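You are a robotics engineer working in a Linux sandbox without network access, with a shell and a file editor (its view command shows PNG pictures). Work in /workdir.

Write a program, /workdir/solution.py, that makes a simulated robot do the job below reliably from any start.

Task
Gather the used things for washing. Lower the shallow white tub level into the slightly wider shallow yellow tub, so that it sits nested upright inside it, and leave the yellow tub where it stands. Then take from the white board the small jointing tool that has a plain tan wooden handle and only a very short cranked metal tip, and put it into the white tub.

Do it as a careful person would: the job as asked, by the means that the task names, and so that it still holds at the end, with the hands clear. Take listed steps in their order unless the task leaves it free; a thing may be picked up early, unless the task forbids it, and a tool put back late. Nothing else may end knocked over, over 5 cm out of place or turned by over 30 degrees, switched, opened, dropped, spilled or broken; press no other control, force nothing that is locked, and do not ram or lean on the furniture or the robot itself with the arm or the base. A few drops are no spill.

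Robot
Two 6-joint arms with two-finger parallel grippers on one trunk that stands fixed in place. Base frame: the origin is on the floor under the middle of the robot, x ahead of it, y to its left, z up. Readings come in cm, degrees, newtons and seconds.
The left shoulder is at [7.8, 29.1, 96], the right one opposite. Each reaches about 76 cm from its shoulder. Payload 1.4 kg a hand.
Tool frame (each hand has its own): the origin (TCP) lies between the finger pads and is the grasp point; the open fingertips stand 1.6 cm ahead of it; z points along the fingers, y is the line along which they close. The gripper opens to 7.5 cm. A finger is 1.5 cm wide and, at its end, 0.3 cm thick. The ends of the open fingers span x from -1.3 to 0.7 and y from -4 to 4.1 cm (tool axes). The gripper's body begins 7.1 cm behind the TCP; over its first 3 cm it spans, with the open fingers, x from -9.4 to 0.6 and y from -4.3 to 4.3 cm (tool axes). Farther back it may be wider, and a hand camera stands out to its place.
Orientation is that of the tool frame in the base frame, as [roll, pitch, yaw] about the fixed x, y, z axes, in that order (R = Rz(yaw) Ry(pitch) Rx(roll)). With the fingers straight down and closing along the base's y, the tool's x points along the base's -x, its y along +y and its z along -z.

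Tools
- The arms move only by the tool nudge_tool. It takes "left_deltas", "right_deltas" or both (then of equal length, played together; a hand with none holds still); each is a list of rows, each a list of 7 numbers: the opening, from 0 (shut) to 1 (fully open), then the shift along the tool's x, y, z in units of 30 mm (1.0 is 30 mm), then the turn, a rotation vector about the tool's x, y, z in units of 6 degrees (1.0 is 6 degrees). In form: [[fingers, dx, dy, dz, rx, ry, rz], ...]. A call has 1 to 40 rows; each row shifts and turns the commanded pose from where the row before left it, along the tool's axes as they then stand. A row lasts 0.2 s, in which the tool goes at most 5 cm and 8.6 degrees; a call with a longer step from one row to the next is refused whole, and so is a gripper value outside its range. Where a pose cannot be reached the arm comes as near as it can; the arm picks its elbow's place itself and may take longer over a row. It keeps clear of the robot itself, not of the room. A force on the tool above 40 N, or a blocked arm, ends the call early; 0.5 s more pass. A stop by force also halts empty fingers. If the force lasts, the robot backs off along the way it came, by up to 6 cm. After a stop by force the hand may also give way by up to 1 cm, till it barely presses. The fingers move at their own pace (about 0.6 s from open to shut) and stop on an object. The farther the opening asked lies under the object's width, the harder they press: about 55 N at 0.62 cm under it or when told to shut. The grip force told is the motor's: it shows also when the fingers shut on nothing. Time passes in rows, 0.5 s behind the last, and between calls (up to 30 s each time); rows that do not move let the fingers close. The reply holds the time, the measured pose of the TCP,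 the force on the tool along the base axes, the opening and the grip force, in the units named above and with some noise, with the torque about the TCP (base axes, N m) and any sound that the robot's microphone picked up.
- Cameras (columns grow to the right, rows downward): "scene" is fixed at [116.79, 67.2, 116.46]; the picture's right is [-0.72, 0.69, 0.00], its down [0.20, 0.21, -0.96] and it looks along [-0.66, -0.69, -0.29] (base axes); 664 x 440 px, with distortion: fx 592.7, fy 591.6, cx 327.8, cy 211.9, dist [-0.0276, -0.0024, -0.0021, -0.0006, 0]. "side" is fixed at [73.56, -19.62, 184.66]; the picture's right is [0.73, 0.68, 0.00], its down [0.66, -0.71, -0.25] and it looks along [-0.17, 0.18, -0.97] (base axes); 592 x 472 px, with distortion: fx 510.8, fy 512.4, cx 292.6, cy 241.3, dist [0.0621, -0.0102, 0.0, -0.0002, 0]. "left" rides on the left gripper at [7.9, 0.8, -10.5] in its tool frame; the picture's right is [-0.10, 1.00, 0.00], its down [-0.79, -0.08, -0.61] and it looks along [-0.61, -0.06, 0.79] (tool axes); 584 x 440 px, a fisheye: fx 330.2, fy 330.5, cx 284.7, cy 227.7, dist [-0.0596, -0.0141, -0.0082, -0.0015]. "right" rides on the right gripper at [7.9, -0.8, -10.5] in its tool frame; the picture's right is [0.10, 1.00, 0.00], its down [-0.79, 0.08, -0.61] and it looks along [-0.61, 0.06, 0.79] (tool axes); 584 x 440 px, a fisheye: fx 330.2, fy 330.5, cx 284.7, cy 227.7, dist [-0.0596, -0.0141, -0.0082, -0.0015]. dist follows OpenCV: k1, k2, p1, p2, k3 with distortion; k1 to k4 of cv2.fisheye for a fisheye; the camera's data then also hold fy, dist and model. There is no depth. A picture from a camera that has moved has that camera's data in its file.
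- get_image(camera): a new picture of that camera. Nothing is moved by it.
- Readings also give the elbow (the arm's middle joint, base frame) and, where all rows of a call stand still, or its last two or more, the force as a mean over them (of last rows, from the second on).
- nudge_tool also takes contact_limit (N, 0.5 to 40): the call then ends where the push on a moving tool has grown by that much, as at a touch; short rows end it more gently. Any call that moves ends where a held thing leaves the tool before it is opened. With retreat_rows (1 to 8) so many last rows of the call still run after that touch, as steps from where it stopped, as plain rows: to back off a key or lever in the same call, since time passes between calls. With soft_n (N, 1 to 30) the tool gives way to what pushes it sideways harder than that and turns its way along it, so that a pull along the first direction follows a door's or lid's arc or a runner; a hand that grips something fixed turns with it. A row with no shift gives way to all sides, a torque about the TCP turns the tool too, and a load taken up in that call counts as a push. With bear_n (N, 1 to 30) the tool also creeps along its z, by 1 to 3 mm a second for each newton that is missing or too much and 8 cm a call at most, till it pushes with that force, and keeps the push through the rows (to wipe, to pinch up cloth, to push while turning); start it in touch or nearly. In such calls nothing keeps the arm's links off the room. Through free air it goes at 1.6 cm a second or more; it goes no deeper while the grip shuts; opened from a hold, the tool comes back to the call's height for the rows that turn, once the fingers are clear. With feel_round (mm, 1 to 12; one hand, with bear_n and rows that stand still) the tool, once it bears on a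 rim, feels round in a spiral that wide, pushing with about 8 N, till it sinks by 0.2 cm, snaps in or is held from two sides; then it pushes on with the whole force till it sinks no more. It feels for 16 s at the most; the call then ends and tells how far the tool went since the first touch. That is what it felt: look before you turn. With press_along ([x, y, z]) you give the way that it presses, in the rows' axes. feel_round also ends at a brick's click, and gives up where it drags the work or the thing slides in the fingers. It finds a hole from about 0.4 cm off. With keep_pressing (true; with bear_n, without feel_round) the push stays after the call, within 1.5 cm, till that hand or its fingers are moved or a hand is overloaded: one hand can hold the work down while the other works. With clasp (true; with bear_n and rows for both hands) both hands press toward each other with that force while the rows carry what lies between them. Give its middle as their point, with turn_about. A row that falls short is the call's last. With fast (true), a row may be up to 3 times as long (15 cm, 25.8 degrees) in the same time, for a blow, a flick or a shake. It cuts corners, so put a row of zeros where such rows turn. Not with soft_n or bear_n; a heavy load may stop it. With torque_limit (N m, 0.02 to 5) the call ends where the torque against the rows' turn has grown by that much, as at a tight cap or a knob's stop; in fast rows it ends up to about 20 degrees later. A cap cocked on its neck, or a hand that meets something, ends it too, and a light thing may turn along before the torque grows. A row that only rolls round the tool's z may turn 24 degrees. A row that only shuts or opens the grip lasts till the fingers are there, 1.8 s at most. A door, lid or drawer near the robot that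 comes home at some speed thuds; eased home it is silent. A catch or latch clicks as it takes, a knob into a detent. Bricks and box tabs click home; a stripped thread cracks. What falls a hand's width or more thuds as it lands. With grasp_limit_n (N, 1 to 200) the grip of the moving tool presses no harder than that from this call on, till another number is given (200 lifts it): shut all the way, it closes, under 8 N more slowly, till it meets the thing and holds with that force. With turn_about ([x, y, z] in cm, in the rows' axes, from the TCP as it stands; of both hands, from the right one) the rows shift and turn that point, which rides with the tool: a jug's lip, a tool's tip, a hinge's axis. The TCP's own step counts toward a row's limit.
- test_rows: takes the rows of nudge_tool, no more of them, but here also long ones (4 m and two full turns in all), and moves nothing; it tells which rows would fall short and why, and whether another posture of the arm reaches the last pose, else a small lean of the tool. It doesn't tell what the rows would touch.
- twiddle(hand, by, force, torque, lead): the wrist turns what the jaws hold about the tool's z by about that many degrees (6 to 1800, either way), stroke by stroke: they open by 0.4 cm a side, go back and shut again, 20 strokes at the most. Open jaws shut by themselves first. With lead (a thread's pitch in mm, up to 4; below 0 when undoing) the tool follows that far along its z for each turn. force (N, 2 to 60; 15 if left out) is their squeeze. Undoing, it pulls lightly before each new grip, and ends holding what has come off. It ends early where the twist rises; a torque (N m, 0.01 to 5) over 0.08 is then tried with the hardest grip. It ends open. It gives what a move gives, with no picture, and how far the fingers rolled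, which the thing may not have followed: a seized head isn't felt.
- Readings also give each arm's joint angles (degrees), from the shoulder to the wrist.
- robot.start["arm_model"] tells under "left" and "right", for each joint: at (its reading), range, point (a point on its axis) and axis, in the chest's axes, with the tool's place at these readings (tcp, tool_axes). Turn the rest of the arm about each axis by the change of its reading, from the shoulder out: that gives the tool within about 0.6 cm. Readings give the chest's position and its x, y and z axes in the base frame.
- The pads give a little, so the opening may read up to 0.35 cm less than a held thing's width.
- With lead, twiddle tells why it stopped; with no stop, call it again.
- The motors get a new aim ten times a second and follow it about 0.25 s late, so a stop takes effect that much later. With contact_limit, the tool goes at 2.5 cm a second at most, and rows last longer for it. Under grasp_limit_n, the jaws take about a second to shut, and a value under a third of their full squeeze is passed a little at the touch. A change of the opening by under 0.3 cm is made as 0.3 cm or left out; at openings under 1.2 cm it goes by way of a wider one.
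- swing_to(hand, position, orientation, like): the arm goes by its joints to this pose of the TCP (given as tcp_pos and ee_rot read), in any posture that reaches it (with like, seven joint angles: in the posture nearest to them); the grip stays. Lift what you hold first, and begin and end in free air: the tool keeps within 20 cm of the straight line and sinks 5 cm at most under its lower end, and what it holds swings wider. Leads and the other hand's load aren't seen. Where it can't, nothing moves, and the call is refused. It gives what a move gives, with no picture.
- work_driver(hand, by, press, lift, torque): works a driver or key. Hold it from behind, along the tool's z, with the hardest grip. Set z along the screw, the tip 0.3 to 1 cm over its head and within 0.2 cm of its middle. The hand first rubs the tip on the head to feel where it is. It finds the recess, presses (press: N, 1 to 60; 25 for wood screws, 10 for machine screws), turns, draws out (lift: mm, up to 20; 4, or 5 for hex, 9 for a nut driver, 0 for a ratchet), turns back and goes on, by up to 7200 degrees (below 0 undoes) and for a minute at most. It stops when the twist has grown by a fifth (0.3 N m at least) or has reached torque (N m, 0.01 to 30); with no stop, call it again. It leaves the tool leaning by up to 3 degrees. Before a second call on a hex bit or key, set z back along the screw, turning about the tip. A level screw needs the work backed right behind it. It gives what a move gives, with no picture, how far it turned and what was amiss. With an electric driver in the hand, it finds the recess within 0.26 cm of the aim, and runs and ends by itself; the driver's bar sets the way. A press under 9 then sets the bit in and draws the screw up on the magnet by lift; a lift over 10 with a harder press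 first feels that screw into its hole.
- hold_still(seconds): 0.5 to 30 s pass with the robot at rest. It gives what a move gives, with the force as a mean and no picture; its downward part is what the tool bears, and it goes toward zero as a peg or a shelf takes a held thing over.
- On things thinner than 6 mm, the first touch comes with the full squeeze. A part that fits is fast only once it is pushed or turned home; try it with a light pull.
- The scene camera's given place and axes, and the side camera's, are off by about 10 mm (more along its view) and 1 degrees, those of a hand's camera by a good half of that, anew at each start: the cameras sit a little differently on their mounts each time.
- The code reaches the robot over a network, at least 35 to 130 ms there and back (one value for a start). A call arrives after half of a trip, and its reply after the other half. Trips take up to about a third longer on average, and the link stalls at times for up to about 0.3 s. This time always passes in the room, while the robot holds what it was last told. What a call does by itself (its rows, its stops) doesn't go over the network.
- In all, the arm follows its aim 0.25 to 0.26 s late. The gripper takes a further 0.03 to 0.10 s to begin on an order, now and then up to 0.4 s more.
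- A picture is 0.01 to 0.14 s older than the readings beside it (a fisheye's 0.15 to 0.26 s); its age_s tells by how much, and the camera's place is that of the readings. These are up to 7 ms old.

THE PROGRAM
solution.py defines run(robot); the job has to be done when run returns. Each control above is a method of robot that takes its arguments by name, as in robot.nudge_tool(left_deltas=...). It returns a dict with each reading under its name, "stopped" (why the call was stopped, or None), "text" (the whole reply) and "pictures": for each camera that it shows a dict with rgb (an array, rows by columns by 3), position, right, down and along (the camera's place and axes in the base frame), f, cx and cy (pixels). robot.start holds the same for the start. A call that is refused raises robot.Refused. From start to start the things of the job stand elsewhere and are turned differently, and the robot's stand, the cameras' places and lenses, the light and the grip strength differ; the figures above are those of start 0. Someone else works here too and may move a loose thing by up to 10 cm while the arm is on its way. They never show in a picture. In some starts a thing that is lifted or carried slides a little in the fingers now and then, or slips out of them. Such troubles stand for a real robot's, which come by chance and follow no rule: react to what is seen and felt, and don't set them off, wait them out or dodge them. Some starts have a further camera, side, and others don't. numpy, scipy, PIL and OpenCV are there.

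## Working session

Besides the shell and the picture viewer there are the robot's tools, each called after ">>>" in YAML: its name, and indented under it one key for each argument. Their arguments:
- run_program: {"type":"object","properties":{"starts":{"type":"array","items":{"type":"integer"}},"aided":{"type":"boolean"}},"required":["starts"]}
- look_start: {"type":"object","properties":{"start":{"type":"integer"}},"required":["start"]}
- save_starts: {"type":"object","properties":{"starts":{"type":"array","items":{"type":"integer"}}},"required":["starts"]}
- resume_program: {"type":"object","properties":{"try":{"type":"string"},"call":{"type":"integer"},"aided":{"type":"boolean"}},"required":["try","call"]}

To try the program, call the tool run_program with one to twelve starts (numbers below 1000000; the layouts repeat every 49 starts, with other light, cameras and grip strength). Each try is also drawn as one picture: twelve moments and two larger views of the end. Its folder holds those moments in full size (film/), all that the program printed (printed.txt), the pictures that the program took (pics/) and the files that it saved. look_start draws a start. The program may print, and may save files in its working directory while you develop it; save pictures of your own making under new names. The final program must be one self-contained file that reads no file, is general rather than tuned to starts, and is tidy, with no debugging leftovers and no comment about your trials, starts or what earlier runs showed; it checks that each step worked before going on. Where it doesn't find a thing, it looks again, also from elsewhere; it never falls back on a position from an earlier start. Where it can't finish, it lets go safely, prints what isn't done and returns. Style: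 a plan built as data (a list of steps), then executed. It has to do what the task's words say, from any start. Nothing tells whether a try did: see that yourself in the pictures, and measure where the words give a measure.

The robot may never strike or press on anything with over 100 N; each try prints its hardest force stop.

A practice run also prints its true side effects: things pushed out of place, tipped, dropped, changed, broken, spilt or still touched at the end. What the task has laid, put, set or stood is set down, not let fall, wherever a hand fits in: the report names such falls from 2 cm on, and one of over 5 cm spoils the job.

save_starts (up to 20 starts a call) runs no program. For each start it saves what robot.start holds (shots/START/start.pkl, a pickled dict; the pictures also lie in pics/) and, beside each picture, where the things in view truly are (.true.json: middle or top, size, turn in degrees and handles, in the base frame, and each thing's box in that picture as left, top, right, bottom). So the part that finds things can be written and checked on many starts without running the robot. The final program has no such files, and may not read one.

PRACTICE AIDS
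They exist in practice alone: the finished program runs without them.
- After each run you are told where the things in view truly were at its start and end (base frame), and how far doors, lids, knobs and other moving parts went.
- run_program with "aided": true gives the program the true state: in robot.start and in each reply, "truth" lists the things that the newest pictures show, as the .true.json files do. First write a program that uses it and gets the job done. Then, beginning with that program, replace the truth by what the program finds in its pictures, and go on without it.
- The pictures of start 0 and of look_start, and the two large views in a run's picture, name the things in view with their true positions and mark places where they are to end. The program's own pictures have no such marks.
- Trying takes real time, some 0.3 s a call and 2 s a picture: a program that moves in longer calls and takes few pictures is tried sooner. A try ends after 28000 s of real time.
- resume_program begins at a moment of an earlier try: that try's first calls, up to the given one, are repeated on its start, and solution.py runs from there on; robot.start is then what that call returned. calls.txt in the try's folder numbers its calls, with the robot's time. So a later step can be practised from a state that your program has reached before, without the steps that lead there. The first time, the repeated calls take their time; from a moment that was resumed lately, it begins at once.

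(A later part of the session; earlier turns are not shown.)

```bash
cd /workdir && cat src/00_head.py src/10_geometry.py src/20_shapes.py src/30_view.py
```

```text
from dataclasses import dataclass
from itertools import chain, product

import cv2
import numpy as np
from scipy.optimize import least_squares
from scipy.spatial.transform import Rotation

# ---------------------------------------------------------------- geometry (cm, degrees)

X, Y, Z = np.eye(3)
FINGERS_DOWN = np.diag([-1.0, 1.0, -1.0])


def norm(v):
    return float(np.linalg.norm(v))


def unit(v):
    v = np.asarray(v, float)
    return v / (np.linalg.norm(v, axis=-1, keepdims=True) + 1e-12)


def spin(rotvec):
    """Rotation matrices for rotation vectors in degrees."""
    return Rotation.from_rotvec(np.asarray(rotvec, float), degrees=True).as_matrix()


def rotvec_of(R):
    return Rotation.from_matrix(R).as_rotvec(degrees=True)


def wrapped(degrees):
    return (degrees + 180) % 360 - 180


def bearing(v):
    return np.degrees(np.arctan2(v[..., 1], v[..., 0]))


def toward(degrees):
    a = np.radians(degrees)
    return np.stack([np.cos(a), np.sin(a), np.zeros_like(a)], -1)


def angle_between(a, b):
    return float(np.degrees(np.arccos(np.clip(unit(a) @ unit(b), -1, 1))))


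def aligning(a, b):
    """The least rotation that takes direction a to direction b."""
    return spin(unit(np.cross(a, b)) * angle_between(a, b))


def about(axis, degrees):
    return spin(np.multiply.outer(degrees, axis))


def excess(value, limit=0.0):
    return np.maximum(value - limit, 0.0)


class Pose:
    """A place p and axes R, or arrays of them; calling it maps points of its own frame outward."""

    def __init__(self, p=(0, 0, 0), R=np.eye(3)):
        self.p, self.R = np.array(p, float), np.array(R, float)

    def __call__(self, points):
        points = np.asarray(points, float)
        if points.ndim == 1:
            return self.R @ points + self.p
        return self.turn(points) + self.p[..., None, :]

    def __getitem__(self, index):
        return Pose(self.p[index], self.R[index] if self.R.ndim > 2 else self.R)

    def turn(self, directions):
        return directions @ self.R.swapaxes(-1, -2)

    def __matmul__(self, other):
        return Pose((self.R @ other.p[..., None])[..., 0] + self.p, self.R @ other.R)

    def inverse(self):
        back = self.R.swapaxes(-1, -2)
        return Pose(-(back @ self.p[..., None])[..., 0], back)

    def shifted(self, by):
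        return Pose(self.p + by, self.R)

    def raised(self, by):
        return self.shifted(np.multiply.outer(by, Z))

    def levelled(self):
        return Pose(self.p, about(Z, bearing(self.R[:, 0])))

    def blend(self, other, t):
        return Pose(self.p + np.multiply.outer(t, other.p - self.p), self.R @ about(rotvec_of(self.R.T @ other.R), t))

    def gap(self, other):
        """Distance and angle to another pose."""
        return norm(other.p - self.p), norm(rotvec_of(self.R.T @ other.R))


def cheapest(cost, *ranges):
    """The arguments within the ranges at which a vectorised cost is least, and that cost."""
    low, high = np.array(ranges, float).T
    rng = np.random.default_rng(0)
    tries = rng.uniform(low, high, (800 * len(ranges), len(ranges)))
    for _ in range(10 + len(ranges) ** 2 // 3):
        costs = cost(*tries.T)
        best = tries[np.argsort(costs)[:40]]
        steps = best[rng.integers(40, size=600)] - best[rng.integers(40, size=600)]
        offspring = best[rng.integers(20, size=600)] + steps * rng.uniform(0, 0.9, (600, 1))
        tries = np.clip(np.vstack([best, offspring + rng.normal(0, 0.005, steps.shape) * (high - low)]), low, high)
    return tries[0], float(costs.min())


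# ---------------------------------------------------------------- shapes of the things

BENCH_Z = 76.2          # heights at which a search begins; each close look measures them anew
JOINTER_Z = 79.1


def along_line(points, count):
    """Evenly spaced points of a polyline, with its directions there."""
    points = np.asarray(points, float)
    run = np.r_[0, np.cumsum(np.linalg.norm(np.diff(points, axis=0), axis=1))]
    at = (np.arange(count) + 0.5) / count * run[-1]
    piece = np.searchsorted(run, at) - 1
    direction = unit(np.diff(points, axis=0))[piece]
    return points[piece] + direction * (at - run[piece])[:, None], direction


def rod_edges(centres, directions, radius, eye):
    """Both outlines of a round rod as seen from the eye."""
    side = unit(np.cross(directions, eye - centres)) * np.reshape(radius, (-1, 1))
    return np.concatenate([centres + side, centres - side], -2), np.concatenate([directions, directions], -2)


def silhouette(cloud, eye, count):
    """The outline of a convex cloud of points as seen from the eye."""
    rays = (cloud - eye) @ aligning(Z, cloud.mean(0) - eye)
    corners = cv2.convexHull((rays[:, :2] / rays[:, 2:]).astype(np.float32), returnPoints=False).ravel()
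    loop = np.roll(corners, -corners.argmin())
    return along_line(cloud[np.r_[loop, loop[0]]], count)


class Tub:
    """A cone with a bead round its rim. Its frame lies at the rim's top, z up."""
    BEAD = 0.27
    RING = toward(np.arange(0, 360, 6.0))
    ROUND = np.cross(Z, RING)
    middle = np.zeros(3)

    def __init__(self, name, rim, foot, height):
        self.name, self.rim, self.foot, self.height = name, rim, foot, height
        self.wall = rim + 0.03
        self.slope = (self.wall - foot) / height

    def bead_outline(self, eye):
        """The bead's edges, but for those that blend with the wall or hide behind the near rim."""
        points, directions = rod_edges(self.RING * self.rim - Z * self.BEAD, self.ROUND, self.BEAD, eye)
        near, open_top = self.RING @ eye > self.rim + 1.3, eye[2] > 0.08 * norm(eye)
        distinct = np.r_[~near & open_top, near | open_top]
        return points[distinct], directions[distinct]

    def outline(self, eye):
        parts = [self.bead_outline(eye)]
        level = self.wall + self.slope * eye[2]
        facing = self.RING @ eye > level
        parts.append(((self.RING * self.foot - Z * self.height)[facing], self.ROUND[facing]))
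        if abs(level) < 0.95 * norm(eye[:2]):
            for side in (-1, 1):
                out = toward(bearing(eye) + side * np.degrees(np.arccos(level / norm(eye[:2]))))
                parts.append(along_line([out * (self.wall - self.slope) - Z, out * self.foot - Z * self.height], 8))
        return [np.vstack(part) for part in zip(*parts)]

    def hulls(self):
        return [np.vstack([self.RING * (self.rim + self.BEAD), self.RING * self.foot - Z * self.height])]

    def overlap(self, pose, balls, margin):
        """How far balls (x, y, z, radius) that ride on a pose in this frame must rise to clear tub and bench."""
        centres, radii = pose(balls[:, :3]), balls[:, 3]
        r, wide = np.hypot(centres[..., 0], centres[..., 1]), radii + margin
        inner, outer = self.rim - self.BEAD, self.rim + self.BEAD + 0.7
        beside = excess(np.maximum(inner - r, r - outer))
        on_rim = np.sqrt(excess(wide ** 2 - beside ** 2)) - margin
        within = np.maximum(0.25 - self.height + radii, (r + wide - inner) / self.slope)
        lowest = np.where(beside < wide, on_rim, np.where(r < inner, within, 1.0 - self.height + radii))
        return (lowest - centres[..., 2]).max(-1)


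class Nest(Tub):
    """One tub seated in another, in the inner one's frame."""

    def __init__(self, name, inner, outer, seated):
        super().__init__(name, inner.rim, inner.foot, inner.height)
        self.outer, self.drop = outer, Z * seated

    def outline(self, eye):
        points, directions = self.outer.outline(eye + self.drop)
        points = points - self.drop
        crossing = points + (eye - points) * ((-self.BEAD - points[:, 2]) / np.maximum(eye[2] - points[:, 2], 0.1))[:, None]
        past_rim = (np.hypot(crossing[:, 0], crossing[:, 1]) > self.rim + self.BEAD + 0.1) & (points @ eye > -2 * norm(eye))
        return [np.vstack(part) for part in zip(self.bead_outline(eye), (points[past_rim], directions[past_rim]))]


class Jointer:
    """A turned handle along x from its butt, and a crank that is rolled up from the right by some degrees."""
    name = "jointer"
    STATIONS = np.array([0.0, 0.4, 1.0, 2.2, 4.0, 6.0, 8.0, 9.7, 10.9, 11.4])
    RADII = np.array([0.81, 1.04, 1.11, 1.2, 1.27, 1.28, 1.27, 1.19, 1.07, 0.81])
    RADIUS = RADII.max()
    CRANK = np.array([[11.85, 0.0, -0.14], [12.02, -5.41, -1.0], [15.61, -5.06, -0.95]])
    WIRE = 0.17
    middle = np.array([6.4, 0.0, 0.0])

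    def __init__(self, roll):
        self.roll, self.crank = roll, self.CRANK @ about(X, roll)
        ring = np.roll(Tub.RING, 1, axis=1)
        self.handle = np.vstack([X * s + ring * r for s, r in zip(self.STATIONS, self.RADII)])
        axis, wire = along_line([X * 0.4, X * 11.0], 10)[0], along_line(self.crank, 9)[0]
        self.balls = np.vstack([np.c_[axis, np.interp(axis[:, 0], self.STATIONS, self.RADII)],
                                np.c_[np.vstack([wire, self.crank]), np.full(12, self.WIRE)]])

    def pieces(self, eye):
        """The outlines of the handle, the shank and the tip."""
        elbow, corner, tip = self.crank
        points, directions = silhouette(self.handle, eye, 132)
        kept = (np.arange(132) % 3 == 0) | (abs(directions[:, 0]) < 0.8)        # closer together round the ends
        return [(points[kept], directions[kept]),
                rod_edges(*along_line([0.75 * elbow + 0.25 * corner, corner], 12), self.WIRE, eye),
                rod_edges(*along_line([corner, tip], 10), self.WIRE, eye)]

    def outline(self, eye):
        return [np.vstack(part) for part in zip(*self.pieces(eye))]

    def hulls(self):
        return [self.handle, self.crank[:2], self.crank[1:]]


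class Handle(Jointer):
    """The jointer without regard to its crank."""

    def pieces(self, eye):
        return super().pieces(eye)[:1]


class Fingers:
    """Both fingers at a given opening, in the tool frame."""
    TIP = 1.6
    GAZE = np.array([-0.61, 0.0, 0.79])     # where the hand's camera looks
    BACK = np.array([[0.5, 0.28, 1.63], [0.51, 0.77, -1.16], [0.48, 1.59, -3.06], [0.54, 2.36, -5.07],
                     [0.2, 2.55, -5.8]])
    CREASE = np.array([[0.43, -0.03, 1.6], [0.67, 0.37, -5.6]])
    FRONT = np.array([[-0.37, 0.02, 1.75], [-1.69, 0.0, 0.29], [-2.79, 0.1, -0.8], [-4.94, 0.22, -3.22]])
    BODY = np.array([[x, y, z] for x in (-9.4, 0.6) for y in np.linspace(-6.5, 6.5, 7) for z in (-5.8, -10.0)])
    FINGER_BALLS = np.array([[0.25, 0.15, 1.4, 0.22], [0.15, 0.3, 0.2, 0.35], [0.1, 0.4, -1.1, 0.45],
                             [0.0, 0.7, -2.5, 0.7], [-0.3, 1.0, -4.0, 1.0], [-0.6, 1.2, -5.5, 1.3],
                             [-0.3, 0.1, 1.4, 0.22], [-1.3, 0.2, 0.3, 0.3], [-2.4, 0.25, -0.8, 0.35],
                             [-3.5, 0.3, -2.0, 0.4], [-4.5, 0.4, -3.2, 0.5]])
    WRIST_BALLS = np.array([[x, y, -8.6, 1.6] for x in (-1.0, -4.4, -7.8) for y in (-4.0, 0.0, 4.0)]
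                           + [[9.0, 0.0, -11.9, 2.0], [-4.4, 0.0, -14.0, 4.0], [-4.4, 0.0, -20.0, 4.0]])
    middle = np.zeros(3)

    def __init__(self, opening):
        self.opening = opening
        centres, radii = self.FINGER_BALLS[:, :3], self.FINGER_BALLS[:, 3]
        self.balls = np.vstack([np.c_[finger, radii] for finger in self.both(centres)] + [self.WRIST_BALLS])

    def both(self, points):
        return [(np.asarray(points) + Y * self.opening / 2) * [1, side, 1] for side in (-1, 1)]

    def lowest(self, pose):
        return (pose(self.balls[:, :3])[..., 2] - self.balls[:, 3]).min(-1)

    def outline(self, eye):
        lines = ((self.BACK, 24), (self.CREASE, 10), (self.FRONT, 18), ([self.CREASE[0], self.BACK[0]], 2))
        parts = [along_line(line, count) for points, count in lines for line in self.both(points)]
        return [np.vstack(part) for part in zip(*parts)]

    def hulls(self):
        tip = np.vstack([self.BACK[:2], self.CREASE[:1], self.FRONT[:3]])
        root = np.vstack([self.BACK[1:], self.CREASE[1:], self.FRONT[2:], [[-7.5, 0.3, -6.0]]])
        return self.both(tip) + self.both(root) + [self.BODY]


WHITE = Tub("white tub", rim=6.4, foot=5.64, height=6.3)
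YELLOW = Tub("yellow tub", rim=7.03, foot=5.87, height=6.85)
SEATED = 0.85           # height of the white tub's rim over the yellow one's when nested
NEST = Nest("pair of tubs", WHITE, YELLOW, SEATED)
JOINTER, HANDLE = Jointer(0), Handle(0)
ROLLED_JOINTERS = [Jointer(roll) for roll in range(0, 201, 10)]


# ---------------------------------------------------------------- pictures

class View:
    """One picture with its camera, and the thin edges in it with their directions."""

    def __init__(self, picture, camera=None):
        self.rgb = picture["rgb"]
        self.camera = camera or self.camera_of(picture)
        self.focal = np.array([picture["f"], picture.get("fy", picture["f"])], float)
        self.centre = np.array([picture["cx"], picture["cy"]], float)
        self.lens = np.array(picture.get("dist", np.zeros(5)), float)
        self.fisheye = picture.get("model") == "fisheye"
        self.shade = cv2.GaussianBlur((self.rgb / 255.0).astype(np.float32) ** 0.6, (0, 0), 0.8)
        self.marks = {"edge": self._edges(), "line": self._lines()}
        self.clear = np.zeros(self.rgb.shape[:2], np.uint8)
        self.clear[3:-3, 3:-3] = 1
        if self.fisheye:
            rows, cols = np.indices(self.clear.shape)
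            self.clear[np.hypot(cols - self.centre[0], rows - self.centre[1]) > 0.93 * self.focal[0]] = 0
        self._blurred = {}

    @staticmethod
    def camera_of(picture):
        u, _, vt = np.linalg.svd(np.array([picture[k] for k in ("right", "down", "along")], float).T)
        return Pose(picture["position"], u @ vt)

    @staticmethod
    def _beside(image, a, b, distance):
        """The image's values on both sides of each pixel, across the direction that (a, b) encodes."""
        normal = np.arctan2(b, a) / 2
        rows, cols = np.indices(image.shape, np.float32)
        return [cv2.remap(image, cols + d * np.cos(normal), rows + d * np.sin(normal), cv2.INTER_LINEAR,
                          borderMode=cv2.BORDER_REPLICATE) for d in (distance, -distance)]

    def _edges(self):
        """Per pixel: an edge's strength (0 to 1) times the cosine and sine of twice its normal's angle."""
        gx, gy = cv2.Sobel(self.shade, -1, 1, 0) / 8, cv2.Sobel(self.shade, -1, 0, 1) / 8
        a, b = (gx * gx - gy * gy).mean(2), (2 * gx * gy).mean(2)
        power = np.hypot(a, b)
        crest = np.maximum(*self._beside(power, a, b, 1.0)) <= power
        return np.dstack([a, b]) * (crest / (power + 0.011 ** 2))[..., None]

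    def _lines(self):
        """The same for thin lines: dark ones on a bright ground and bright ones on a dark ground."""
        grey = self.shade.mean(2)
        ground, smooth = np.sign(cv2.blur(grey, (21, 21)) - 0.4), cv2.GaussianBlur(grey, (0, 0), 1.6)
        xx, xy, yy = (ground * cv2.Sobel(smooth, -1, 2 - n, n) for n in range(3))
        a, b = xx - yy, 2 * xy
        bend = xx + yy + np.hypot(a, b)
        crest = np.maximum(*self._beside(bend, a, b, 1.0)) <= bend
        depth = excess(np.minimum(*(ground * (side - grey) for side in self._beside(grey, a, b, 5.0))))
        return unit(np.dstack([a, b])).astype(np.float32) * (crest * depth ** 2 / (depth ** 2 + 0.06 ** 2))[..., None]

    def project(self, points):
        x, y, z = np.moveaxis((points - self.camera.p) @ self.camera.R, -1, 0)
        k = self.lens
        if self.fisheye:
            r = np.hypot(x, y) + 1e-9
            t = np.minimum(np.arctan2(r, z), 1.25)
            t2 = t * t
            gain = t * (1 + t2 * (k[0] + t2 * (k[1] + t2 * (k[2] + t2 * k[3])))) / r
            return np.stack([x * gain, y * gain], -1) * self.focal + self.centre
        z = np.maximum(z, 1e-3)
        x, y = np.clip(x / z, -1.2, 1.2), np.clip(y / z, -1.2, 1.2)
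        r2 = x * x + y * y
        gain = 1 + r2 * (k[0] + r2 * (k[1] + r2 * k[4]))
        return np.stack([x * gain + 2 * k[2] * x * y + k[3] * (r2 + 2 * x * x),
                         y * gain + k[2] * (r2 + 2 * y * y) + 2 * k[3] * x * y], -1) * self.focal + self.centre

    def pixels_per_cm(self, points):
        return self.focal[0] / np.linalg.norm(points - self.camera.p, axis=-1)

    @staticmethod
    def sample(image, pixels):
        flat = pixels.reshape(-1, 2).astype(np.float32)
        grid = np.resize(flat, (len(flat) // 1024 + 1, 1024, 2))
        values = cv2.remap(image, grid, None, cv2.INTER_LINEAR).reshape(grid.size // 2, -1)[:len(flat)]
        return values.reshape(pixels.shape[:-1] + image.shape[2:])

    def within(self, points):
        pixels = self.project(points)
        return ((pixels > 0) & (pixels < self.rgb.shape[1::-1])).all(-1)

    def shows(self, points):
        return self.sample(self.clear, self.project(points)) > 0

    def cover(self, shape, pose):
        """Leave out of account what a shape hides."""
        for points in shape.hulls():
            hull = cv2.convexHull(self.project(pose(points)).round().astype(np.int32))
            cv2.fillConvexPoly(self.clear, hull, 0)
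            cv2.polylines(self.clear, [hull], True, 0, 6)
        self._blurred = {}

    def trace(self, points, directions):
        """Pixels of outline points, and the outline's unit normals there."""
        pixels = self.project(points)
        return pixels, unit(self.project(points + 0.05 * directions) - pixels)[..., ::-1] * [1, -1]

    def support(self, points, directions, blur, mark="edge"):
        """For each point, how well an edge or line of its direction lies within the blur (up to 1)."""
        blur = max(1.2, round(2 * blur) / 2)
        if (mark, blur) not in self._blurred:
            marks = self.marks[mark] * self.clear[..., None]
            self._blurred[mark, blur] = cv2.GaussianBlur(marks, (0, 0), blur) * 2.5 * blur
        pixels, n = self.trace(points, directions)
        found = self.sample(self._blurred[mark, blur], pixels)
        return np.minimum(found[..., 0] * (n[..., 0] ** 2 - n[..., 1] ** 2)
                          + found[..., 1] * 2 * n[..., 0] * n[..., 1], 1.0)

    def nearest_edges(self, pixels, normals):
        """The strongest step in colour close along each normal, and whether there is one."""
        offsets = np.arange(-2.5, 2.6, 0.25)
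        ahead, behind = (self.sample(self.shade, pixels[:, None] + (offsets + d)[:, None] * normals[:, None])
                         for d in (0.6, -0.6))
        step = np.linalg.norm(ahead - behind, axis=-1)
        best = step.argmax(1)
        found = (best > 0) & (best < len(offsets) - 1) & (step.max(1) > 0.02)
        return pixels + offsets[best, None] * normals, found & (self.sample(self.clear, pixels) > 0)


@dataclass
class Sighting:
    """Where a shape lies, how well its outline fits, what share of that is in view, and the verdict on it."""
    shape: object
    pose: Pose
    score: float = 0.0
    seen: float = 0.0
    merit: float = 0.0

    @property
    def middle(self):
        return self.pose(self.shape.middle)


def fit(view, shape, guess, shift, turn, pivot=None):
    """Fit a shape's outline to the edges.

    shift and turn say how far off the guess may be along the axes of the pivot, by default the shape's middle.
    """
    spread = np.r_[np.broadcast_to(shift, 3), np.broadcast_to(turn, 3)] + 1e-3
    pivot = pivot or guess @ Pose(shape.middle)
    from_pivot = pivot.inverse() @ guess
    rng = np.random.default_rng(0)

    def pose_at(x):
        return pivot @ Pose(x[..., :3], spin(x[..., 3:])) @ from_pivot

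    def outline_at(x):
        return shape.outline(pose_at(x).inverse()(view.camera.p))

    x, cover = np.zeros(6), np.diag(spread ** 2)
    widest = np.clip(0.3 * spread[:3].max() * view.pixels_per_cm(pivot.p), 1.5, 7.0)
    for blur, count in zip(np.geomspace(widest, 1.2, 8), (1500, 600, 400, 300, 250, 250, 200, 200)):
        points, directions = outline_at(x)
        tries = np.vstack([x, rng.multivariate_normal(x, cover, count)])
        poses = pose_at(tries)
        merit = view.support(poses(points), poses.turn(directions), blur).sum(1) / max(len(points), 1)
        merit -= 0.003 * ((tries / spread) ** 2).sum(1)
        best = tries[np.argsort(-merit)[:25]]
        x, cover = best.mean(0), 1.5 * np.cov(best.T) + np.diag((0.02 * spread) ** 2)
    for _ in range(3):
        points, directions = outline_at(x)
        pixels, normals = view.trace(pose_at(x)(points), pose_at(x).turn(directions))
        edges, found = view.nearest_edges(pixels, normals)

        def misses(x):
            return np.r_[((view.project(pose_at(x)(points)) - edges) * normals).sum(1)[found], 4.0 * x / spread]

        x = least_squares(misses, x, loss="soft_l1", f_scale=0.4, x_scale=spread, max_nfev=12).x
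    pose = pose_at(x)
    shown = view.shows(pose(points))
    score = view.support(pose(points), pose.turn(directions), 1.2)[shown].sum() / max(shown.sum(), 10)
    return Sighting(shape, pose, float(score), shown.sum() / max(len(shown), 1))
```

```bash
cd /workdir && cat src/40_finding.py src/50_linkage.py
```

```text
# ---------------------------------------------------------------- finding things in a picture

def peaks(places, merits, apart, count):
    """Indices of the best places, each some way from the better ones."""
    left, kept = np.argsort(-merits)[:200 * count], []
    while len(left) and len(kept) < count:
        kept.append(left[0])
        left = left[np.linalg.norm(places[left] - places[left[0]], axis=1) > apart]
    return kept


def places_in_view(view, centre, radius, steepness):
    """A grid on a level disc, as far as the camera sees it from above."""
    ticks = np.arange(-radius, radius, 0.6)
    offsets = np.stack(np.meshgrid(ticks, ticks, [0.0]), -1).reshape(-1, 3)
    places = centre + offsets[np.linalg.norm(offsets, axis=1) <= radius]
    return places[view.within(places) & (unit(view.camera.p - places)[:, 2] > steepness)]


def whiteness(view, pose):
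    """About 1.15 for the inside of a white tub and 0.6 for a yellow one, in warm light and in cold."""
    spots = pose(np.vstack([Tub.RING[::4] * r - Z * 0.7 for r in (1.5, 3.0, 4.5)]))
    red, green, blue = view.sample(view.rgb, view.project(spots))[view.shows(spots)].T + 2.0
    return float(np.median(red * blue / green ** 2 * (green / 100) ** 0.35)) if len(green) > 8 else None


def tub_match(view, found):
    return found.score - excess(0.25, found.seen)


def tub_likeness(view, found):
    """The match, less what speaks for the other tub."""
    sign, colour = -1 if found.shape is YELLOW else 1, whiteness(view, found.pose)
    return tub_match(view, found) - 0.07 - (0.1 if colour is None else 3 * excess(0.03, sign * (colour - 0.9)))


def tub_guesses(view, tub, centre, radius):
    """Try the outline at all places of a disc, and some way above and below it where that looks different."""
    eye = view.camera.p
    step = max(0.8, 0.07 * (eye - centre)[2])
    heights = np.arange(-int(4.1 / step), int(4.1 / step) + 1) * step
    places = np.vstack([places_in_view(view, centre + Z * height, radius, 0.15) for height in heights])
    distances = np.linalg.norm(eye - places, axis=1)
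    aspects = (4 * np.log(distances)).round() + 100 * (8 * unit(eye - places)[:, 2]).round()
    merits = np.zeros(len(places))
    for alike in (aspects == aspect for aspect in np.unique(aspects)):
        poses = Pose(places[alike], about(Z, bearing(eye - places[alike])))
        points, directions = tub.outline(poses[0].inverse()(eye))
        few, blur = slice(None, None, len(points) // 30), np.clip(0.35 * view.pixels_per_cm(poses.p[0]), 1.5, 7.0)
        merits[alike] = view.support(poses(points[few]), poses.turn(directions[few]), round(blur)).mean(-1)
    return [Pose(places[i]) for i in peaks(places, merits, 3.0, 5)]


def handle_support(view, poses, blur):
    centres, directions = along_line([X, X * 10.5], 6)
    directions = np.broadcast_to(poses.turn(directions), poses.p.shape[:-1] + directions.shape)
    return view.support(*rod_edges(poses(centres), directions, 1.22, view.camera.p), blur).mean(-1)


def line_support(view, poses, start, end, blur):
    points, directions = along_line([start, end], 4)
    directions = np.broadcast_to(poses.turn(directions), poses.p.shape[:-1] + directions.shape)
    return view.support(poses(points), directions, blur, "line").mean(-1)


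def crank_support(view, shape, poses, blur):
    """How well wire is seen along the shank and along the tip."""
    elbow, corner, tip = shape.crank
    return [line_support(view, poses, 0.75 * elbow + 0.25 * corner, corner, blur),
            line_support(view, poses, corner, tip, blur)]


def overlong(view, shape, poses, blur):
    """How well wire is seen beyond the end of the short tip."""
    _, corner, tip = shape.crank
    return excess(line_support(view, poses, tip + 0.3 * (tip - corner), tip + 0.9 * (tip - corner), blur), 0.1)


def handle_shades(view, pose):
    """The shades in four rows along a handle's near side, and which of them are in view."""
    eye = pose.inverse()(view.camera.p)
    facing = about(X, np.degrees(np.arctan2(eye[2], eye[1])) + np.array([-30, -10, 10, 30])) @ Y
    spots = pose(np.outer(np.arange(1.5, 10.0, 0.4), X) + 1.2 * facing[:, None])
    return view.sample(view.shade, view.project(spots)) + 0.03, view.shows(spots)


def mottling(view, pose):
    """How much a handle's brightness varies from spot to spot along it, beyond what plain wood does."""
    shade, shown = handle_shades(view, pose)
    bumps = abs(shade[:, 1:-1] * 2 / (shade[:, :-2] + shade[:, 2:]) - 1).mean(-1)[shown[:, :-2] & shown[:, 2:]]
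    return float(excess(np.percentile(bumps, 65), 0.014)) if len(bumps) else 1.0


def dimness(view, pose):
    """Tells a handle from its own shadow, which has the same outline."""
    return float(excess(0.8, np.percentile(handle_shades(view, pose)[0].mean(-1), 80)))


def jointer_match(view, found):
    """High only where the handle's sides and ends, the shank and the tip all fit, as far as they are in view."""
    eye = found.pose.inverse()(view.camera.p)
    (points, directions), *crank = found.shape.pieces(eye)
    butt, front, left = points[:, 0] < 0.45, points[:, 0] > 10.85, points @ np.cross(X, eye) > 0
    side = ~butt & ~front
    parts = [(points[part], directions[part], "edge") for part in (butt, front, front, side & left, side & ~left)]
    if crank:
        parts += [(*part, "edge") for part in crank] + [(*along_line(found.shape.crank[1:], 5), "line")]
    scores = []
    for points, directions, mark in parts:
        shown = view.shows(found.pose(points))
        if shown.sum() >= 3:
            scores.append(view.support(found.pose(points[shown]), found.pose.turn(directions[shown]), 1.5, mark).mean())
    return np.mean(scores + sorted(scores)[:2]) - 0.03 * (len(parts) - len(scores)) if len(scores) > 3 else 0.0


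def jointer_likeness(view, found):
    """The match, less what speaks for another tool or for no tool: a mottled handle, a long tip, a dark ground."""
    ground = np.median(view.sample(view.shade, view.project(found.pose(found.shape.crank[2] + 1.5 * Tub.RING[::6]))))
    return (jointer_match(view, found) - 15 * mottling(view, found.pose) - 0.1 * (ground < 0.6)
            - 0.3 * overlong(view, found.shape, found.pose, 2.5) - 0.03 * (found.shape.roll > 0))


def crank_guesses(view, centre, radius):
    """First any bent wire like the crank, then those with a handle on them, a little nearer or farther too."""
    eye, shape, corner = view.camera.p, JOINTER, JOINTER.crank[1]
    places = places_in_view(view, centre - Z, radius + 7.0, 0.3)
    if not len(places):
        return []
    blur = min(7.0, 0.3 * np.median(view.pixels_per_cm(places)))
    turns = about(Z, np.arange(0, 360, 12.0))
    merits = np.array([np.minimum(*crank_support(view, shape, Pose(places - R @ corner, R), blur)) for R in turns])
    turn, place = np.unravel_index(np.argsort(-merits.ravel())[:600], merits.shape)
    twist, scale = np.reshape(np.meshgrid(np.arange(-6, 7, 3.0), [0.86, 0.93, 1.0, 1.07, 1.15]), (2, -1))
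    R = (turns[turn, None] @ about(Z, twist)).reshape(-1, 3, 3)
    poses = Pose((eye + (places[place, None] - eye) * scale[:, None]).reshape(-1, 3) - R @ corner, R)
    handle = handle_support(view, poses, 0.8 * blur)
    parts = np.array([handle, *crank_support(view, shape, poses, 0.8 * blur)])
    merits = parts.mean(0) + parts.min(0) + 0.5 * handle - 0.7 * overlong(view, shape, poses, 0.8 * blur)
    marks = view.project(poses(np.array([2 * X, corner]))).reshape(-1, 4)
    return [poses[i] for i in peaks(marks, merits, 5 * blur, 8)]


def handle_guesses(view, centre, radius):
    """Any plain rod as thick and as long as the handle, near the camera."""
    places = places_in_view(view, centre, radius, 0.5)
    if not len(places):
        return []
    blur = min(7.0, 0.3 * np.median(view.pixels_per_cm(places)))
    turns = about(Z, np.arange(0, 180, 7.5))
    merits = np.array([handle_support(view, Pose(places - R @ HANDLE.middle, R), blur) for R in turns])
    R = turns[merits.argmax(0)]
    poses = Pose(places - R @ HANDLE.middle, R)
    fits = [fit(view, HANDLE, poses[i], (1.2, 0.4, 1.0), (0, 6, 4)) for i in peaks(places, merits.max(0), 1.7, 14)]
    merits = [found.score - excess(0.6, found.seen) - 15 * mottling(view, found.pose) - 0.6 * dimness(view, found.pose)
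              for found in fits]
    return [fits[i].pose for i in peaks(np.array([found.middle for found in fits]), np.array(merits), 1.0, 6)]


def reversed_handle(pose):
    return pose @ Pose(X * Jointer.STATIONS[-1], about(Z, 180))


def with_crank(view, handle, heading):
    """The jointer whose crank stands off a handle where wire is best seen; the handle alone if none is.

    In doubt the crank is taken to be at the end that lies toward the heading.
    """
    likely, unlikely = sorted((handle, reversed_handle(handle)), key=lambda pose: -pose.R[:, 0] @ heading)
    ways = [(shape, pose) for pose in (likely, unlikely) for shape in ROLLED_JOINTERS]
    merits = [sum(crank_support(view, shape, pose, 4.0)) for shape, pose in ways]
    fits = [fit(view, *ways[i], 0.3, (5.0, 2.5, 2.5)) for i in np.argsort(merits)[-3:]] + [fit(view, HANDLE, likely, 0.1, 1.0)]
    return max(fits, key=lambda found: whole_match(view, found) - 0.06 * (found.pose.R[:, 0] @ heading < 0))


def whole_match(view, found):
    return jointer_match(view, found) - 0.17 * (found.shape is HANDLE)


def match(view, found):
    return (tub_match if isinstance(found.shape, Tub) else jointer_match)(view, found)


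def best_of(view, fits, judge, least=0.43, handicaps=0.0):
    """The fit that is judged best, if it is good enough."""
    for found in fits:
        found.merit = float(judge(view, found))
    if fits:
        best = fits[np.argmax(np.array([found.merit for found in fits]) - handicaps)]
        if best.merit > least:
            return best
    return None


def follow(view, last):
    """Find a thing close to where it was last seen."""
    if isinstance(last.shape, Tub):
        leeways = [(shift, (turn, turn, 0.0)) for shift, turn in ((0.4, 1.5), (0.8, 2.5), (1.8, 3.5))]
    else:
        leeways = [(0.3, 1.0), ((0.4, 0.7, 0.5), 1.5), ((1.5, 1.5, 0.7), 4.0)]
    fits = [fit(view, last.shape, last.pose, shift, turn) for shift, turn in leeways]
    return best_of(view, fits, match, 0.34, np.array([0.0, 0.01, 0.06]))


def follow_held(view, held, tool):
    """Find a thing in the hand, where it may have slid and swivelled between the pads."""
    def fitted(swivel, leeway):
        guess = tool @ Pose(R=about(Y, swivel)) @ held.pose
        return fit(view, held.shape, guess, (0.5 * leeway, 0.15, 0.5 * leeway), (2.0, 3.5 * leeway, 2.0), tool)

    fits, handicaps = [fitted(0, leeway) for leeway in (0.5, 1.2, 2.5)], [0.0, 0.01, 0.04]
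    if max(match(view, found) for found in fits) < 0.55:
        fits, handicaps = fits + [fitted(swivel, 2.0) for swivel in (-15, 15)], handicaps + [0.08, 0.08]
    found = best_of(view, fits, match, 0.3, np.array(handicaps))
    return found if found and found.score > 0.46 else None


def search(view, shape, centre, radius):
    """Look for a thing that rests about level, with its middle on a disc."""
    if isinstance(shape, Tub):
        fits = [fit(view, shape, pose, 0.8, (3.5, 3.5, 0)) for pose in tub_guesses(view, shape, centre, radius)]
        return best_of(view, fits, tub_match if shape is NEST else tub_likeness)
    fits = [fit(view, JOINTER, pose, (0.6, 0.5, 0.3), 2.5) for pose in crank_guesses(view, centre, radius)]
    return best_of(view, fits, jointer_likeness)


def search_fallen(view, centre, heading, is_other_tool):
    """Look from close by for a jointer that may lie any way round, on the board, the bench or another tool."""
    def likeness(view, found):
        return (min(whole_match(view, found), jointer_match(view, Sighting(HANDLE, found.pose)))
                - 15 * mottling(view, found.pose) - 0.6 * dimness(view, found.pose)
                - 0.05 * excess(abs(found.middle[2] - JOINTER_Z), 2.5))

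    handles = [handle for handle in handle_guesses(view, centre, 14.0) if not is_other_tool(handle)]
    fits = [with_crank(view, handle, heading) for handle in handles[:2]]
    upright = search(view, JOINTER, centre, 14.0)
    if upright and not is_other_tool(upright.pose):
        fits.append(upright)
    return best_of(view, fits, likeness, 0.33)


def inside_of(view, tub):
    """The shades that a view shows within a tub's rim."""
    spots = tub(np.vstack([Tub.RING[::int(5 / r)] * r - Z for r in np.arange(0.5, 5.0, 0.4)]))
    return view.sample(view.shade, view.project(spots)) + 0.02


def changed_share(before, after):
    """The share of spots that look different, whatever the exposure."""
    return float((abs(after - before * np.median(after / before, axis=0)).max(1) > 0.09).mean())


# ---------------------------------------------------------------- what an arm can reach

class Linkage:
    """An arm's joint angles for poses of its tool, with the elbow up."""
    JOINTS = [0, 1, 3, 4, 5, 6]

    def __init__(self, model, chest):
        points, axes = np.array(model["point"]) + chest, np.array(model["axis"])
        tool = Pose(np.array(model["tcp"]) + chest, np.transpose(model["tool_axes"]))
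        fingers, out = tool.R[:, 2], unit(np.cross(axes[1], Z))
        wrist = points[6] + fingers * ((points[5] - points[6]) @ fingers)
        self.base, self.wrist = points[0] * [1, 1, 0], tool.inverse()(wrist)
        chain = (np.array([points[1], points[3], points[4], wrist]) - self.base) @ (out + 1j * Z)
        self.shoulder, self.links = chain[0], abs(np.diff(chain))
        self.low, self.high = np.array(model["range"])[self.JOINTS].T
        self.now = np.array(model["at"])[self.JOINTS]
        pitch = np.cross(out, Z)
        self.signs = np.sign((axes[self.JOINTS] * [Z, pitch, pitch, pitch, out, fingers]).sum(1))
        self.zero = self._angles(tool)[0]

    def _angles(self, pose):
        upper, fore, hand = self.links
        wrist, fingers = pose(self.wrist) - self.base, pose.R[..., 2]
        out = toward(bearing(wrist))
        plane = out + 1j * Z
        dip = np.angle((fingers * plane).sum(-1))
        span = (wrist * plane).sum(-1) - hand * np.exp(1j * dip) - self.shoulder
        elbow = -np.arccos(np.clip((abs(span) ** 2 - upper ** 2 - fore ** 2) / (2 * upper * fore), -1, 1))
        lift = np.angle(span / (upper + fore * np.exp(1j * elbow)))
        sway = np.arcsin(np.clip((fingers * np.cross(Z, out)).sum(-1), -1, 1))
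        under = out * np.sin(dip)[..., None] - Z * np.cos(dip)[..., None]
        roll = np.arctan2((np.cross(under, pose.R[..., 0]) * fingers).sum(-1), (under * pose.R[..., 0]).sum(-1))
        angles = np.degrees(np.stack([np.radians(bearing(wrist)), lift, elbow, dip - lift - elbow, sway, roll], -1))
        return angles, upper + fore - abs(span)

    def distance(self, points):
        return np.linalg.norm((points - self.base)[..., :2], axis=-1)

    def joints(self, pose):
        return self.now + self.signs * wrapped(self._angles(pose)[0] - self.zero)

    def turned(self, pose, angles):
        """The tool's pose after the joints have turned by small angles."""
        probe = 0.01 * np.eye(6)
        rates = (self.joints(Pose(pose.p + probe[:, :3], spin(probe[:, 3:]) @ pose.R)) - self.joints(pose)) / 0.01
        change = np.linalg.lstsq(rates.T, angles, rcond=1e-3)[0]
        return Pose(pose.p + change[:3], spin(change[3:]) @ pose.R)

    def stiction(self, pose):
        """By how many degrees each joint's command must lead it before it follows."""
        return np.array([0.2, 0.015 * self.distance(pose.p), 0.4, 0.4, 0.3, 0.3])

    def margins(self, pose):
        """The length that the arm has to spare, and the least angle left to a joint's end."""
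        joints = self.joints(pose)
        return self._angles(pose)[1], np.minimum(joints - self.low, self.high - joints).min(-1)

    def eased(self, pose, most=5.0, spare=3.0):
        """The pose drawn toward the arm's base, by so much at most, till the arm has some length to spare."""
        return pose.shifted(-toward(bearing(pose.p - self.base)) * min(most, excess(spare, self.margins(pose)[0])))

    def leaned(self, pose):
        """The pose with the wrist leaning back toward the arm's base, where it would stretch the arm."""
        angles = np.arange(0, 36, 2.0)
        poses = Pose(np.tile(pose.p, (len(angles), 1)), about(np.cross(toward(bearing(pose.p - self.base)), Z), angles) @ pose.R)
        return poses[np.argmin(self.strain(poses) + angles / 100)]

    def strain(self, pose):
        """0 for an easy pose, 1 at the edge of what is safe to ask for, and steeply more beyond."""
        spare, angle = self.margins(pose)
        return (excess(4.0, spare) / 3.0) ** 4 + (excess(12.0, angle) / 8.0) ** 4
```

```bash
cd /workdir && cat src/60_planning.py src/70_hand.py
```

```text
# ---------------------------------------------------------------- choosing grips and set-down poses

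RIM_DEPTH = 2.5         # how far the fingertips reach down the white tub's wall
RIM_OPENING = 4.5
FETCH_DEPTH = 1.5       # the same two for a pinch that only draws a far tub nearer
FETCH_OPENING = 6.2
EASY_REACH = 68.5       # a tub that is farther from the arm's base is drawn nearer first
RIM_SLANT = 12.0        # at this slant the outer fingertip lies against the wall under the bead
TUB_HOVER = 8.0         # height of the carried tub's rim over the yellow one's
LYING_DEPTH = 2.5       # how far the jointer's middle lies under the rim when its butt rests in the tub


@dataclass
class Grasp:
    cost: float
    grip: Pose              # the tool in the thing's frame
    opening: float
    squared: Pose           # the same after the fingers have shut and turned the thing square to them
    swing: float = 0.0      # the turn about the vertical on the way to the target


def tip_advance(depth, lean):
    """How far along the fingers the TCP lies past a point that their tips are to pass by this depth."""
    lean = np.radians(lean)
    return (depth - 0.45 * abs(np.sin(lean))) / np.cos(lean) - Fingers.TIP


def standoff(grip):
    """From here the hand's camera has the thing that the grip is to take in full view."""
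    return grip.shifted(12.0 * unit(0.9 * Z - grip.R @ Fingers.GAZE))


def hover(grip):
    """Just clear of the thing, straight up between the fingers' faces."""
    across = grip.R[..., 1]
    return grip.shifted(3.3 * unit(Z - across * across[..., 2:]))


def rim_grip(heading, side, lean, skew, depth=RIM_DEPTH):
    """The tool's pose in a tub's frame that pinches the wall on its left (1) or right (-1).

    With a skew the fingers meet the wall askew and swing the tub square to them as they shut.
    """
    R = about(Z, skew) @ about(X, -side * RIM_SLANT) @ about(Y, -lean) @ FINGERS_DOWN
    wall = np.multiply.outer(side, Y) * (WHITE.rim - 0.25) - Z * depth / 2
    return Pose(R=about(Z, heading)) @ Pose(wall + R[..., 2] * tip_advance(depth / 2, lean)[..., None], R)


def bump_into(yellow, *tools):
    """How deep the hand would come into the room round the yellow tub at these poses."""
    balls = Fingers(FETCH_OPENING).balls
    return sum(excess(YELLOW.overlap(yellow.inverse() @ tool, balls, 2.5)) for tool in tools)


def plan_fetch(linkage, white, yellow):
    """A shallow pinch on the near side of the white tub's rim, which reaches farthest."""
    def cost(side, lean, skew, heading):
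        grip = white.pose @ rim_grip(heading, np.sign(side), lean, skew, FETCH_DEPTH)
        strain = linkage.strain(grip) + linkage.strain(hover(grip))
        bump = bump_into(yellow, grip, standoff(grip), grip.shifted(-5.0 * toward(bearing(white.middle - linkage.base))))
        return 5 * strain + 3 * bump + ((lean - 25) / 25) ** 2 + (skew / 25) ** 2

    (side, lean, skew, heading), least = cheapest(cost, (-1, 1), (0, 60), (-36, 36), (-150, 150))
    grip, squared = (rim_grip(heading, np.sign(side), lean, angle, FETCH_DEPTH) for angle in (skew, 0.0))
    return Grasp(least, grip, FETCH_OPENING, squared)


def plan_drawing(linkage, tool, white, yellow):
    """The shift that brings the pinched white tub well within reach and keeps it and the hand off the yellow one."""
    def cost(angle, length):
        shift = toward(angle + bearing(linkage.base - white.p)) * length[:, None]
        far = excess(linkage.distance(white.p + shift), EASY_REACH - 5.0)
        close = sum(excess(WHITE.rim + YELLOW.rim + 5.0, np.linalg.norm(white.p + t * shift - yellow.p, axis=1))
                    for t in (0.5, 1.0))
        return (far / 2) ** 2 + close ** 2 + 3 * bump_into(yellow, tool.shifted(shift / 2), tool.shifted(shift)) + length / 10

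    (angle, length), _ = cheapest(cost, (-60, 60), (3, 18))
    return toward(angle + bearing(linkage.base - white.p)) * length


def plan_tub(linkage, white, yellow):
    """A grip on the white tub's rim with which the arm can also lower it into the yellow one."""
    def cost(side, lean, skew, take, give):
        grip = white.pose @ rim_grip(take, np.sign(side), lean, skew)
        seat = yellow @ rim_grip(give, np.sign(side), lean, 0 * skew)
        strain = sum(linkage.strain(pose) for pose in (grip, hover(grip), seat, seat.raised(TUB_HOVER)))
        bump = bump_into(yellow, grip, standoff(grip))
        twist = sum((wrapped(heading - bearing(tub.p - linkage.base)) / 70) ** 2
                    for heading, tub in ((take, white.pose), (give, yellow)))
        return 2 * strain + 3 * bump + twist + ((lean - 25) / 25) ** 2 + (skew / 15) ** 2

    (side, lean, skew, take, give), least = cheapest(cost, (-1, 1), (0, 52), (-20, 20), (-150, 150), (-150, 150))
    side = np.sign(side)
    return Grasp(least, rim_grip(take, side, lean, skew), RIM_OPENING, rim_grip(take, side, lean, 0.0), give - take - skew)


def handle_opening(tilt, skew):
    """A hand that tilts round the handle opens less, or its lower finger would meet the board early."""
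    return 2 * Jointer.RADIUS + np.interp(abs(tilt), [5, 25], [2.8, 1.0]) + 0.055 * abs(skew)


def handle_grip(station, lean, tilt, facing, skew):
    """The tool's pose in the jointer's frame that holds its handle, facing the crank (1) or the butt (-1)."""
    R = about(Z, skew) @ about(X, tilt) @ about(Z, 90 - 90 * facing) @ about(Y, -lean) @ FINGERS_DOWN
    slant = np.radians(abs(tilt))
    depth = np.minimum(0.9, (Jointer.RADIUS - (Jointer.RADIUS + 0.3) * np.sin(slant)) / np.cos(slant))
    return Pose(np.multiply.outer(station, X) + R[..., 2] * tip_advance(depth, lean)[..., None], R)


LAYING_RANGES = (-180, 180), (25, 65), (-90, 90), (-3, 4), (-4, 4)


def laid_in_tub(shape, grip, heading, rise, roll, along, across):
    """The jointer's pose in the tub's frame, butt down and as low as it and the hand that holds it can go."""
    R = about(Y, -rise) @ about(X, roll)
    offset = np.multiply.outer(along, X) + np.multiply.outer(across, Y)
    pose = Pose(R=about(Z, heading)) @ Pose(offset - R @ shape.middle, R)
    fingers = Fingers(2 * Jointer.RADIUS + 1.2).balls
    return pose.raised(np.maximum(WHITE.overlap(pose, shape.balls, 0.15), WHITE.overlap(pose @ grip, fingers, 0.4) + 0.3))


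def laying_cost(linkage, shape, grip, tub, *laying):
    pose = laid_in_tub(shape, grip, *laying)
    tool = tub @ pose @ grip
    drop = pose(shape.middle)[..., 2] + LYING_DEPTH
    twist = (wrapped(bearing(tool.R[..., 1]) - 90 - bearing(tub.p - linkage.base)) / 90) ** 2
    strain = linkage.strain(tool) + linkage.strain(tool.raised(7.0))
    # The crank tips out over the rim where most of the shank lies outside it, or where the butt has room to slide.
    overhang = excess(np.linalg.norm(pose(0.4 * shape.crank[0] + 0.6 * shape.crank[1])[..., :2], axis=-1), WHITE.rim - 0.2)
    slack = excess(WHITE.foot - 0.6, np.linalg.norm(pose.p[..., :2], axis=-1))
    return drop + 3 * excess(drop, 1.6) + 0.3 * twist + 1.5 * (strain + slack + overhang + overhang ** 2)


def shove(tub, tool):
    """How far the hand at this pose would push the pair of tubs aside."""
    balls = Fingers(5.0).balls
    x, y, z = np.moveaxis((tub.inverse() @ tool)(balls[:, :3]), -1, 0)
    beside = YELLOW.rim + YELLOW.slope * np.minimum(z + SEATED, 0.0) - np.hypot(x, y)
    return excess(np.minimum(beside, -z) + balls[:, 3] + 1.5).max(-1)


def plan_jointer(linkage, jointer, tub):
    """A grip on the jointer's handle with which the arm can also lay it into the tub."""
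    def cost(station, lean, tilt, facing, skew, *laying):
        grip, squared = (handle_grip(station, lean, tilt, np.sign(facing), angle) for angle in (skew, 0 * skew))
        tool = jointer.pose @ grip
        farther = tool.shifted(0.6 * toward(bearing(jointer.middle - linkage.base)))    # a stretched arm falls short
        strain = linkage.strain(farther) + linkage.strain(hover(farther))
        bump = sum(shove(tub, pose) for pose in (tool, hover(tool), standoff(tool).shifted((tool.p - standoff(tool).p) / 3)))
        balls = tool(Fingers.WRIST_BALLS[:, :3])[..., 2] - Fingers.WRIST_BALLS[:, 3]
        bump += 2 * excess(jointer.middle[2], balls.min(-1)) + excess(lean, 44) / 8
        awkward = (tilt / 20) ** 2 + ((station - 6.5) / 3) ** 2 + ((lean - 20) / 30) ** 2 + (facing < 0) + abs(skew) / 2.5
        return 4 * strain + 0.3 * awkward + 1.5 * bump + laying_cost(linkage, jointer.shape, squared, tub, *laying)

    ranges = (3, 9.2), (-20, 58), (-38, 38), (-0.5, 1), (-40, 40), *LAYING_RANGES
    (station, lean, tilt, facing, skew, *_), least = cheapest(cost, *ranges)
    grip, squared = (handle_grip(station, lean, tilt, np.sign(facing), angle) for angle in (skew, 0.0))
    return Grasp(least, grip, handle_opening(tilt, skew), squared)


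def plan_laying(linkage, shape, grip, tub):
    """The jointer's pose in the tub's frame for a grip as it has turned out."""
    laying, _ = cheapest(lambda *laying: laying_cost(linkage, shape, grip, tub, *laying), *LAYING_RANGES)
    return laid_in_tub(shape, grip, *laying)


# ---------------------------------------------------------------- moving a hand

FULL_OPENING = 7.5
TOO_FAR = "the arm can't reach that far"


class Setback(Exception):
    """A step did not work out; the text says why."""


class Hand:
    """One arm with its gripper and its camera."""

    def __init__(self, robot, readings, side):
        self.robot, self.readings, self.side = robot, readings, side
        self.linkage = Linkage(readings["arm_model"][side], np.array(readings["chest position"]))
        self.opening = FULL_OPENING
        self.lead = np.zeros(6)         # by how much each joint's command is ahead of it
        self.mount, self.mount_score = None, -1.0       # the camera's pose in the tool frame, and how sure that is
        self.measure_mount(readings["pictures"][side])

    @property
    def pose(self):
        turn = Rotation.from_euler("xyz", self.readings[self.side + "_ee_rot"], degrees=True)
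        return Pose(self.readings[self.side + "_tcp_pos"], turn.as_matrix())

    @property
    def width(self):
        return self.readings[self.side + "_width"]

    def play(self, steps, **limits):
        """Play rows of shifts and turns, and come to rest. Returns why they were stopped, if they were."""
        rows = [[self.opening / FULL_OPENING, *map(float, step)] for step in [*steps, np.zeros(6), np.zeros(6)]]
        for first in range(0, len(rows), 40):
            reply = self.robot.nudge_tool(**{self.side + "_deltas": rows[first:first + 40]}, **limits)
            self.readings.update(reply)
            if reply["stopped"] or "out of reach" in reply["text"]:
                return reply["stopped"] or TOO_FAR
        return None

    def move(self, *goals, pace=2.5, **limits):
        """Go by straight lines through the goals, by at most pace cm a row."""
        arm, (*_, before, goal) = self.linkage, (self.pose, *goals)
        last_turns = arm.joints(goal) - arm.joints(goal.blend(before, min(1.0, 3.0 / (0.01 + goal.gap(before)[0]))))
        lead = arm.stiction(goal) * np.clip(last_turns / 0.15, -1, 1)
        steps, at = [], arm.turned(self.pose, self.lead)
        for aim in (*goals[:-1], arm.turned(goal, lead)):
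            (distance, angle), bend = at.gap(aim), abs(arm.joints(aim) - arm.joints(at))[2]
            path = at.blend(aim, np.linspace(0, 1, int(max(distance, angle / 2, bend / 2.5) / pace) + 2))
            hops = path[:-1].inverse() @ path[1:]
            steps.extend(np.c_[hops.p / 3, rotvec_of(hops.R) / 6])
            at = aim
        stopped = self.play(steps, **limits)
        lead = 0.0 if stopped else lead + arm.joints(goal) - arm.joints(self.pose)
        self.lead = np.clip(lead, -arm.stiction(goal), arm.stiction(goal))
        return None if stopped == TOO_FAR and norm(goal.p - self.pose.p) < 1.2 else stopped

    def settle(self, goal, tolerance=0.25, **options):
        """Move, and make up for what the soft joints leave short."""
        for _ in range(3):
            stopped = self.move(goal, **options)
            distance, angle = self.pose.gap(goal)
            if stopped or (distance < tolerance and angle < 5 * tolerance):
                break
        return stopped

    def set_opening(self, opening):
        self.opening = opening
        self.play([np.zeros(6)] * 2)

    def withdraw(self, play):
        """Open by a little, and draw the fingers off along their length."""
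        self.set_opening(min(self.width + play, FULL_OPENING))
        clear = self.pose.shifted(-2.5 * self.pose.R[:, 2]).raised(0.5)
        self.move(clear, clear.raised(3.0), pace=1.0)

    def measure_mount(self, picture):
        """Tell from the fingers' outline in a picture how the camera sits on the hand."""
        view, fingers = View(picture), Fingers(self.width)
        guesses = (self.pose @ Pose(shift) for shift in [(0, 0, 0), *product((-0.9, 0.9), repeat=3)])
        found = max((fit(view, fingers, guess, 0.6, 0.4) for guess in guesses), key=lambda found: found.score)
        if found.score > self.mount_score:
            self.mount, self.mount_score = found.pose.inverse() @ view.camera, found.score

    def look(self):
        picture = self.robot.get_image(camera=self.side)["pictures"][self.side]
        if self.mount_score < 0.48 and self.width > FULL_OPENING - 0.3:
            self.measure_mount(picture)
        view = View(picture, self.pose @ self.mount)
        view.cover(Fingers(self.width), self.pose)
        return view

    def outpost(self, angle, distance, height, lean):
        """A pose that faces away from the arm's base, at an angle that counts toward the arm's own side."""
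        heading = angle if self.side == "left" else -angle
        return Pose(self.linkage.base + toward(heading) * distance + Z * height,
                    about(Z, heading) @ about(Y, -lean) @ FINGERS_DOWN)

    def vantage(self, point, floor):
        """Cost and pose from which the camera looks down on a point from close by."""
        lens, fingers = self.mount.p, Fingers(FULL_OPENING)

        def pose_at(lean, distance, turn):
            R = about(Z, bearing(point - self.linkage.base) + turn) @ about(Y, -lean) @ FINGERS_DOWN
            return Pose(point - R @ lens - distance[..., None] * (R @ unit([-0.39, 0.0, 0.92])), R)

        def cost(lean, distance, turn):
            pose = pose_at(lean, distance, turn)
            low = excess(floor, fingers.lowest(pose))
            return self.linkage.strain(pose) + low ** 2 + ((lean - 8) / 25) ** 2 + ((distance - 25) / 12) ** 2 + (turn / 40) ** 2

        best, least = cheapest(cost, (0, 45), (22, 50), (-60, 60))
        return least, pose_at(*best[:, None])[0]

    def lowest(self):
        return Fingers(self.width).lowest(self.pose)

    def travel(self, goal, floor):
        """Go to a pose by a way on which no part of the hand is lower than the floor, but at its ends."""
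        def lifted(pose):
            return self.linkage.eased(pose.raised(excess(floor, Fingers(self.width).lowest(pose))), 3.0)

        if norm(goal.p - self.pose.p) < 1.0:
            return self.move(goal)
        return self.move(lifted(self.pose), lifted(self.pose.blend(goal, 0.5)), lifted(goal), goal, pace=3.5)
```

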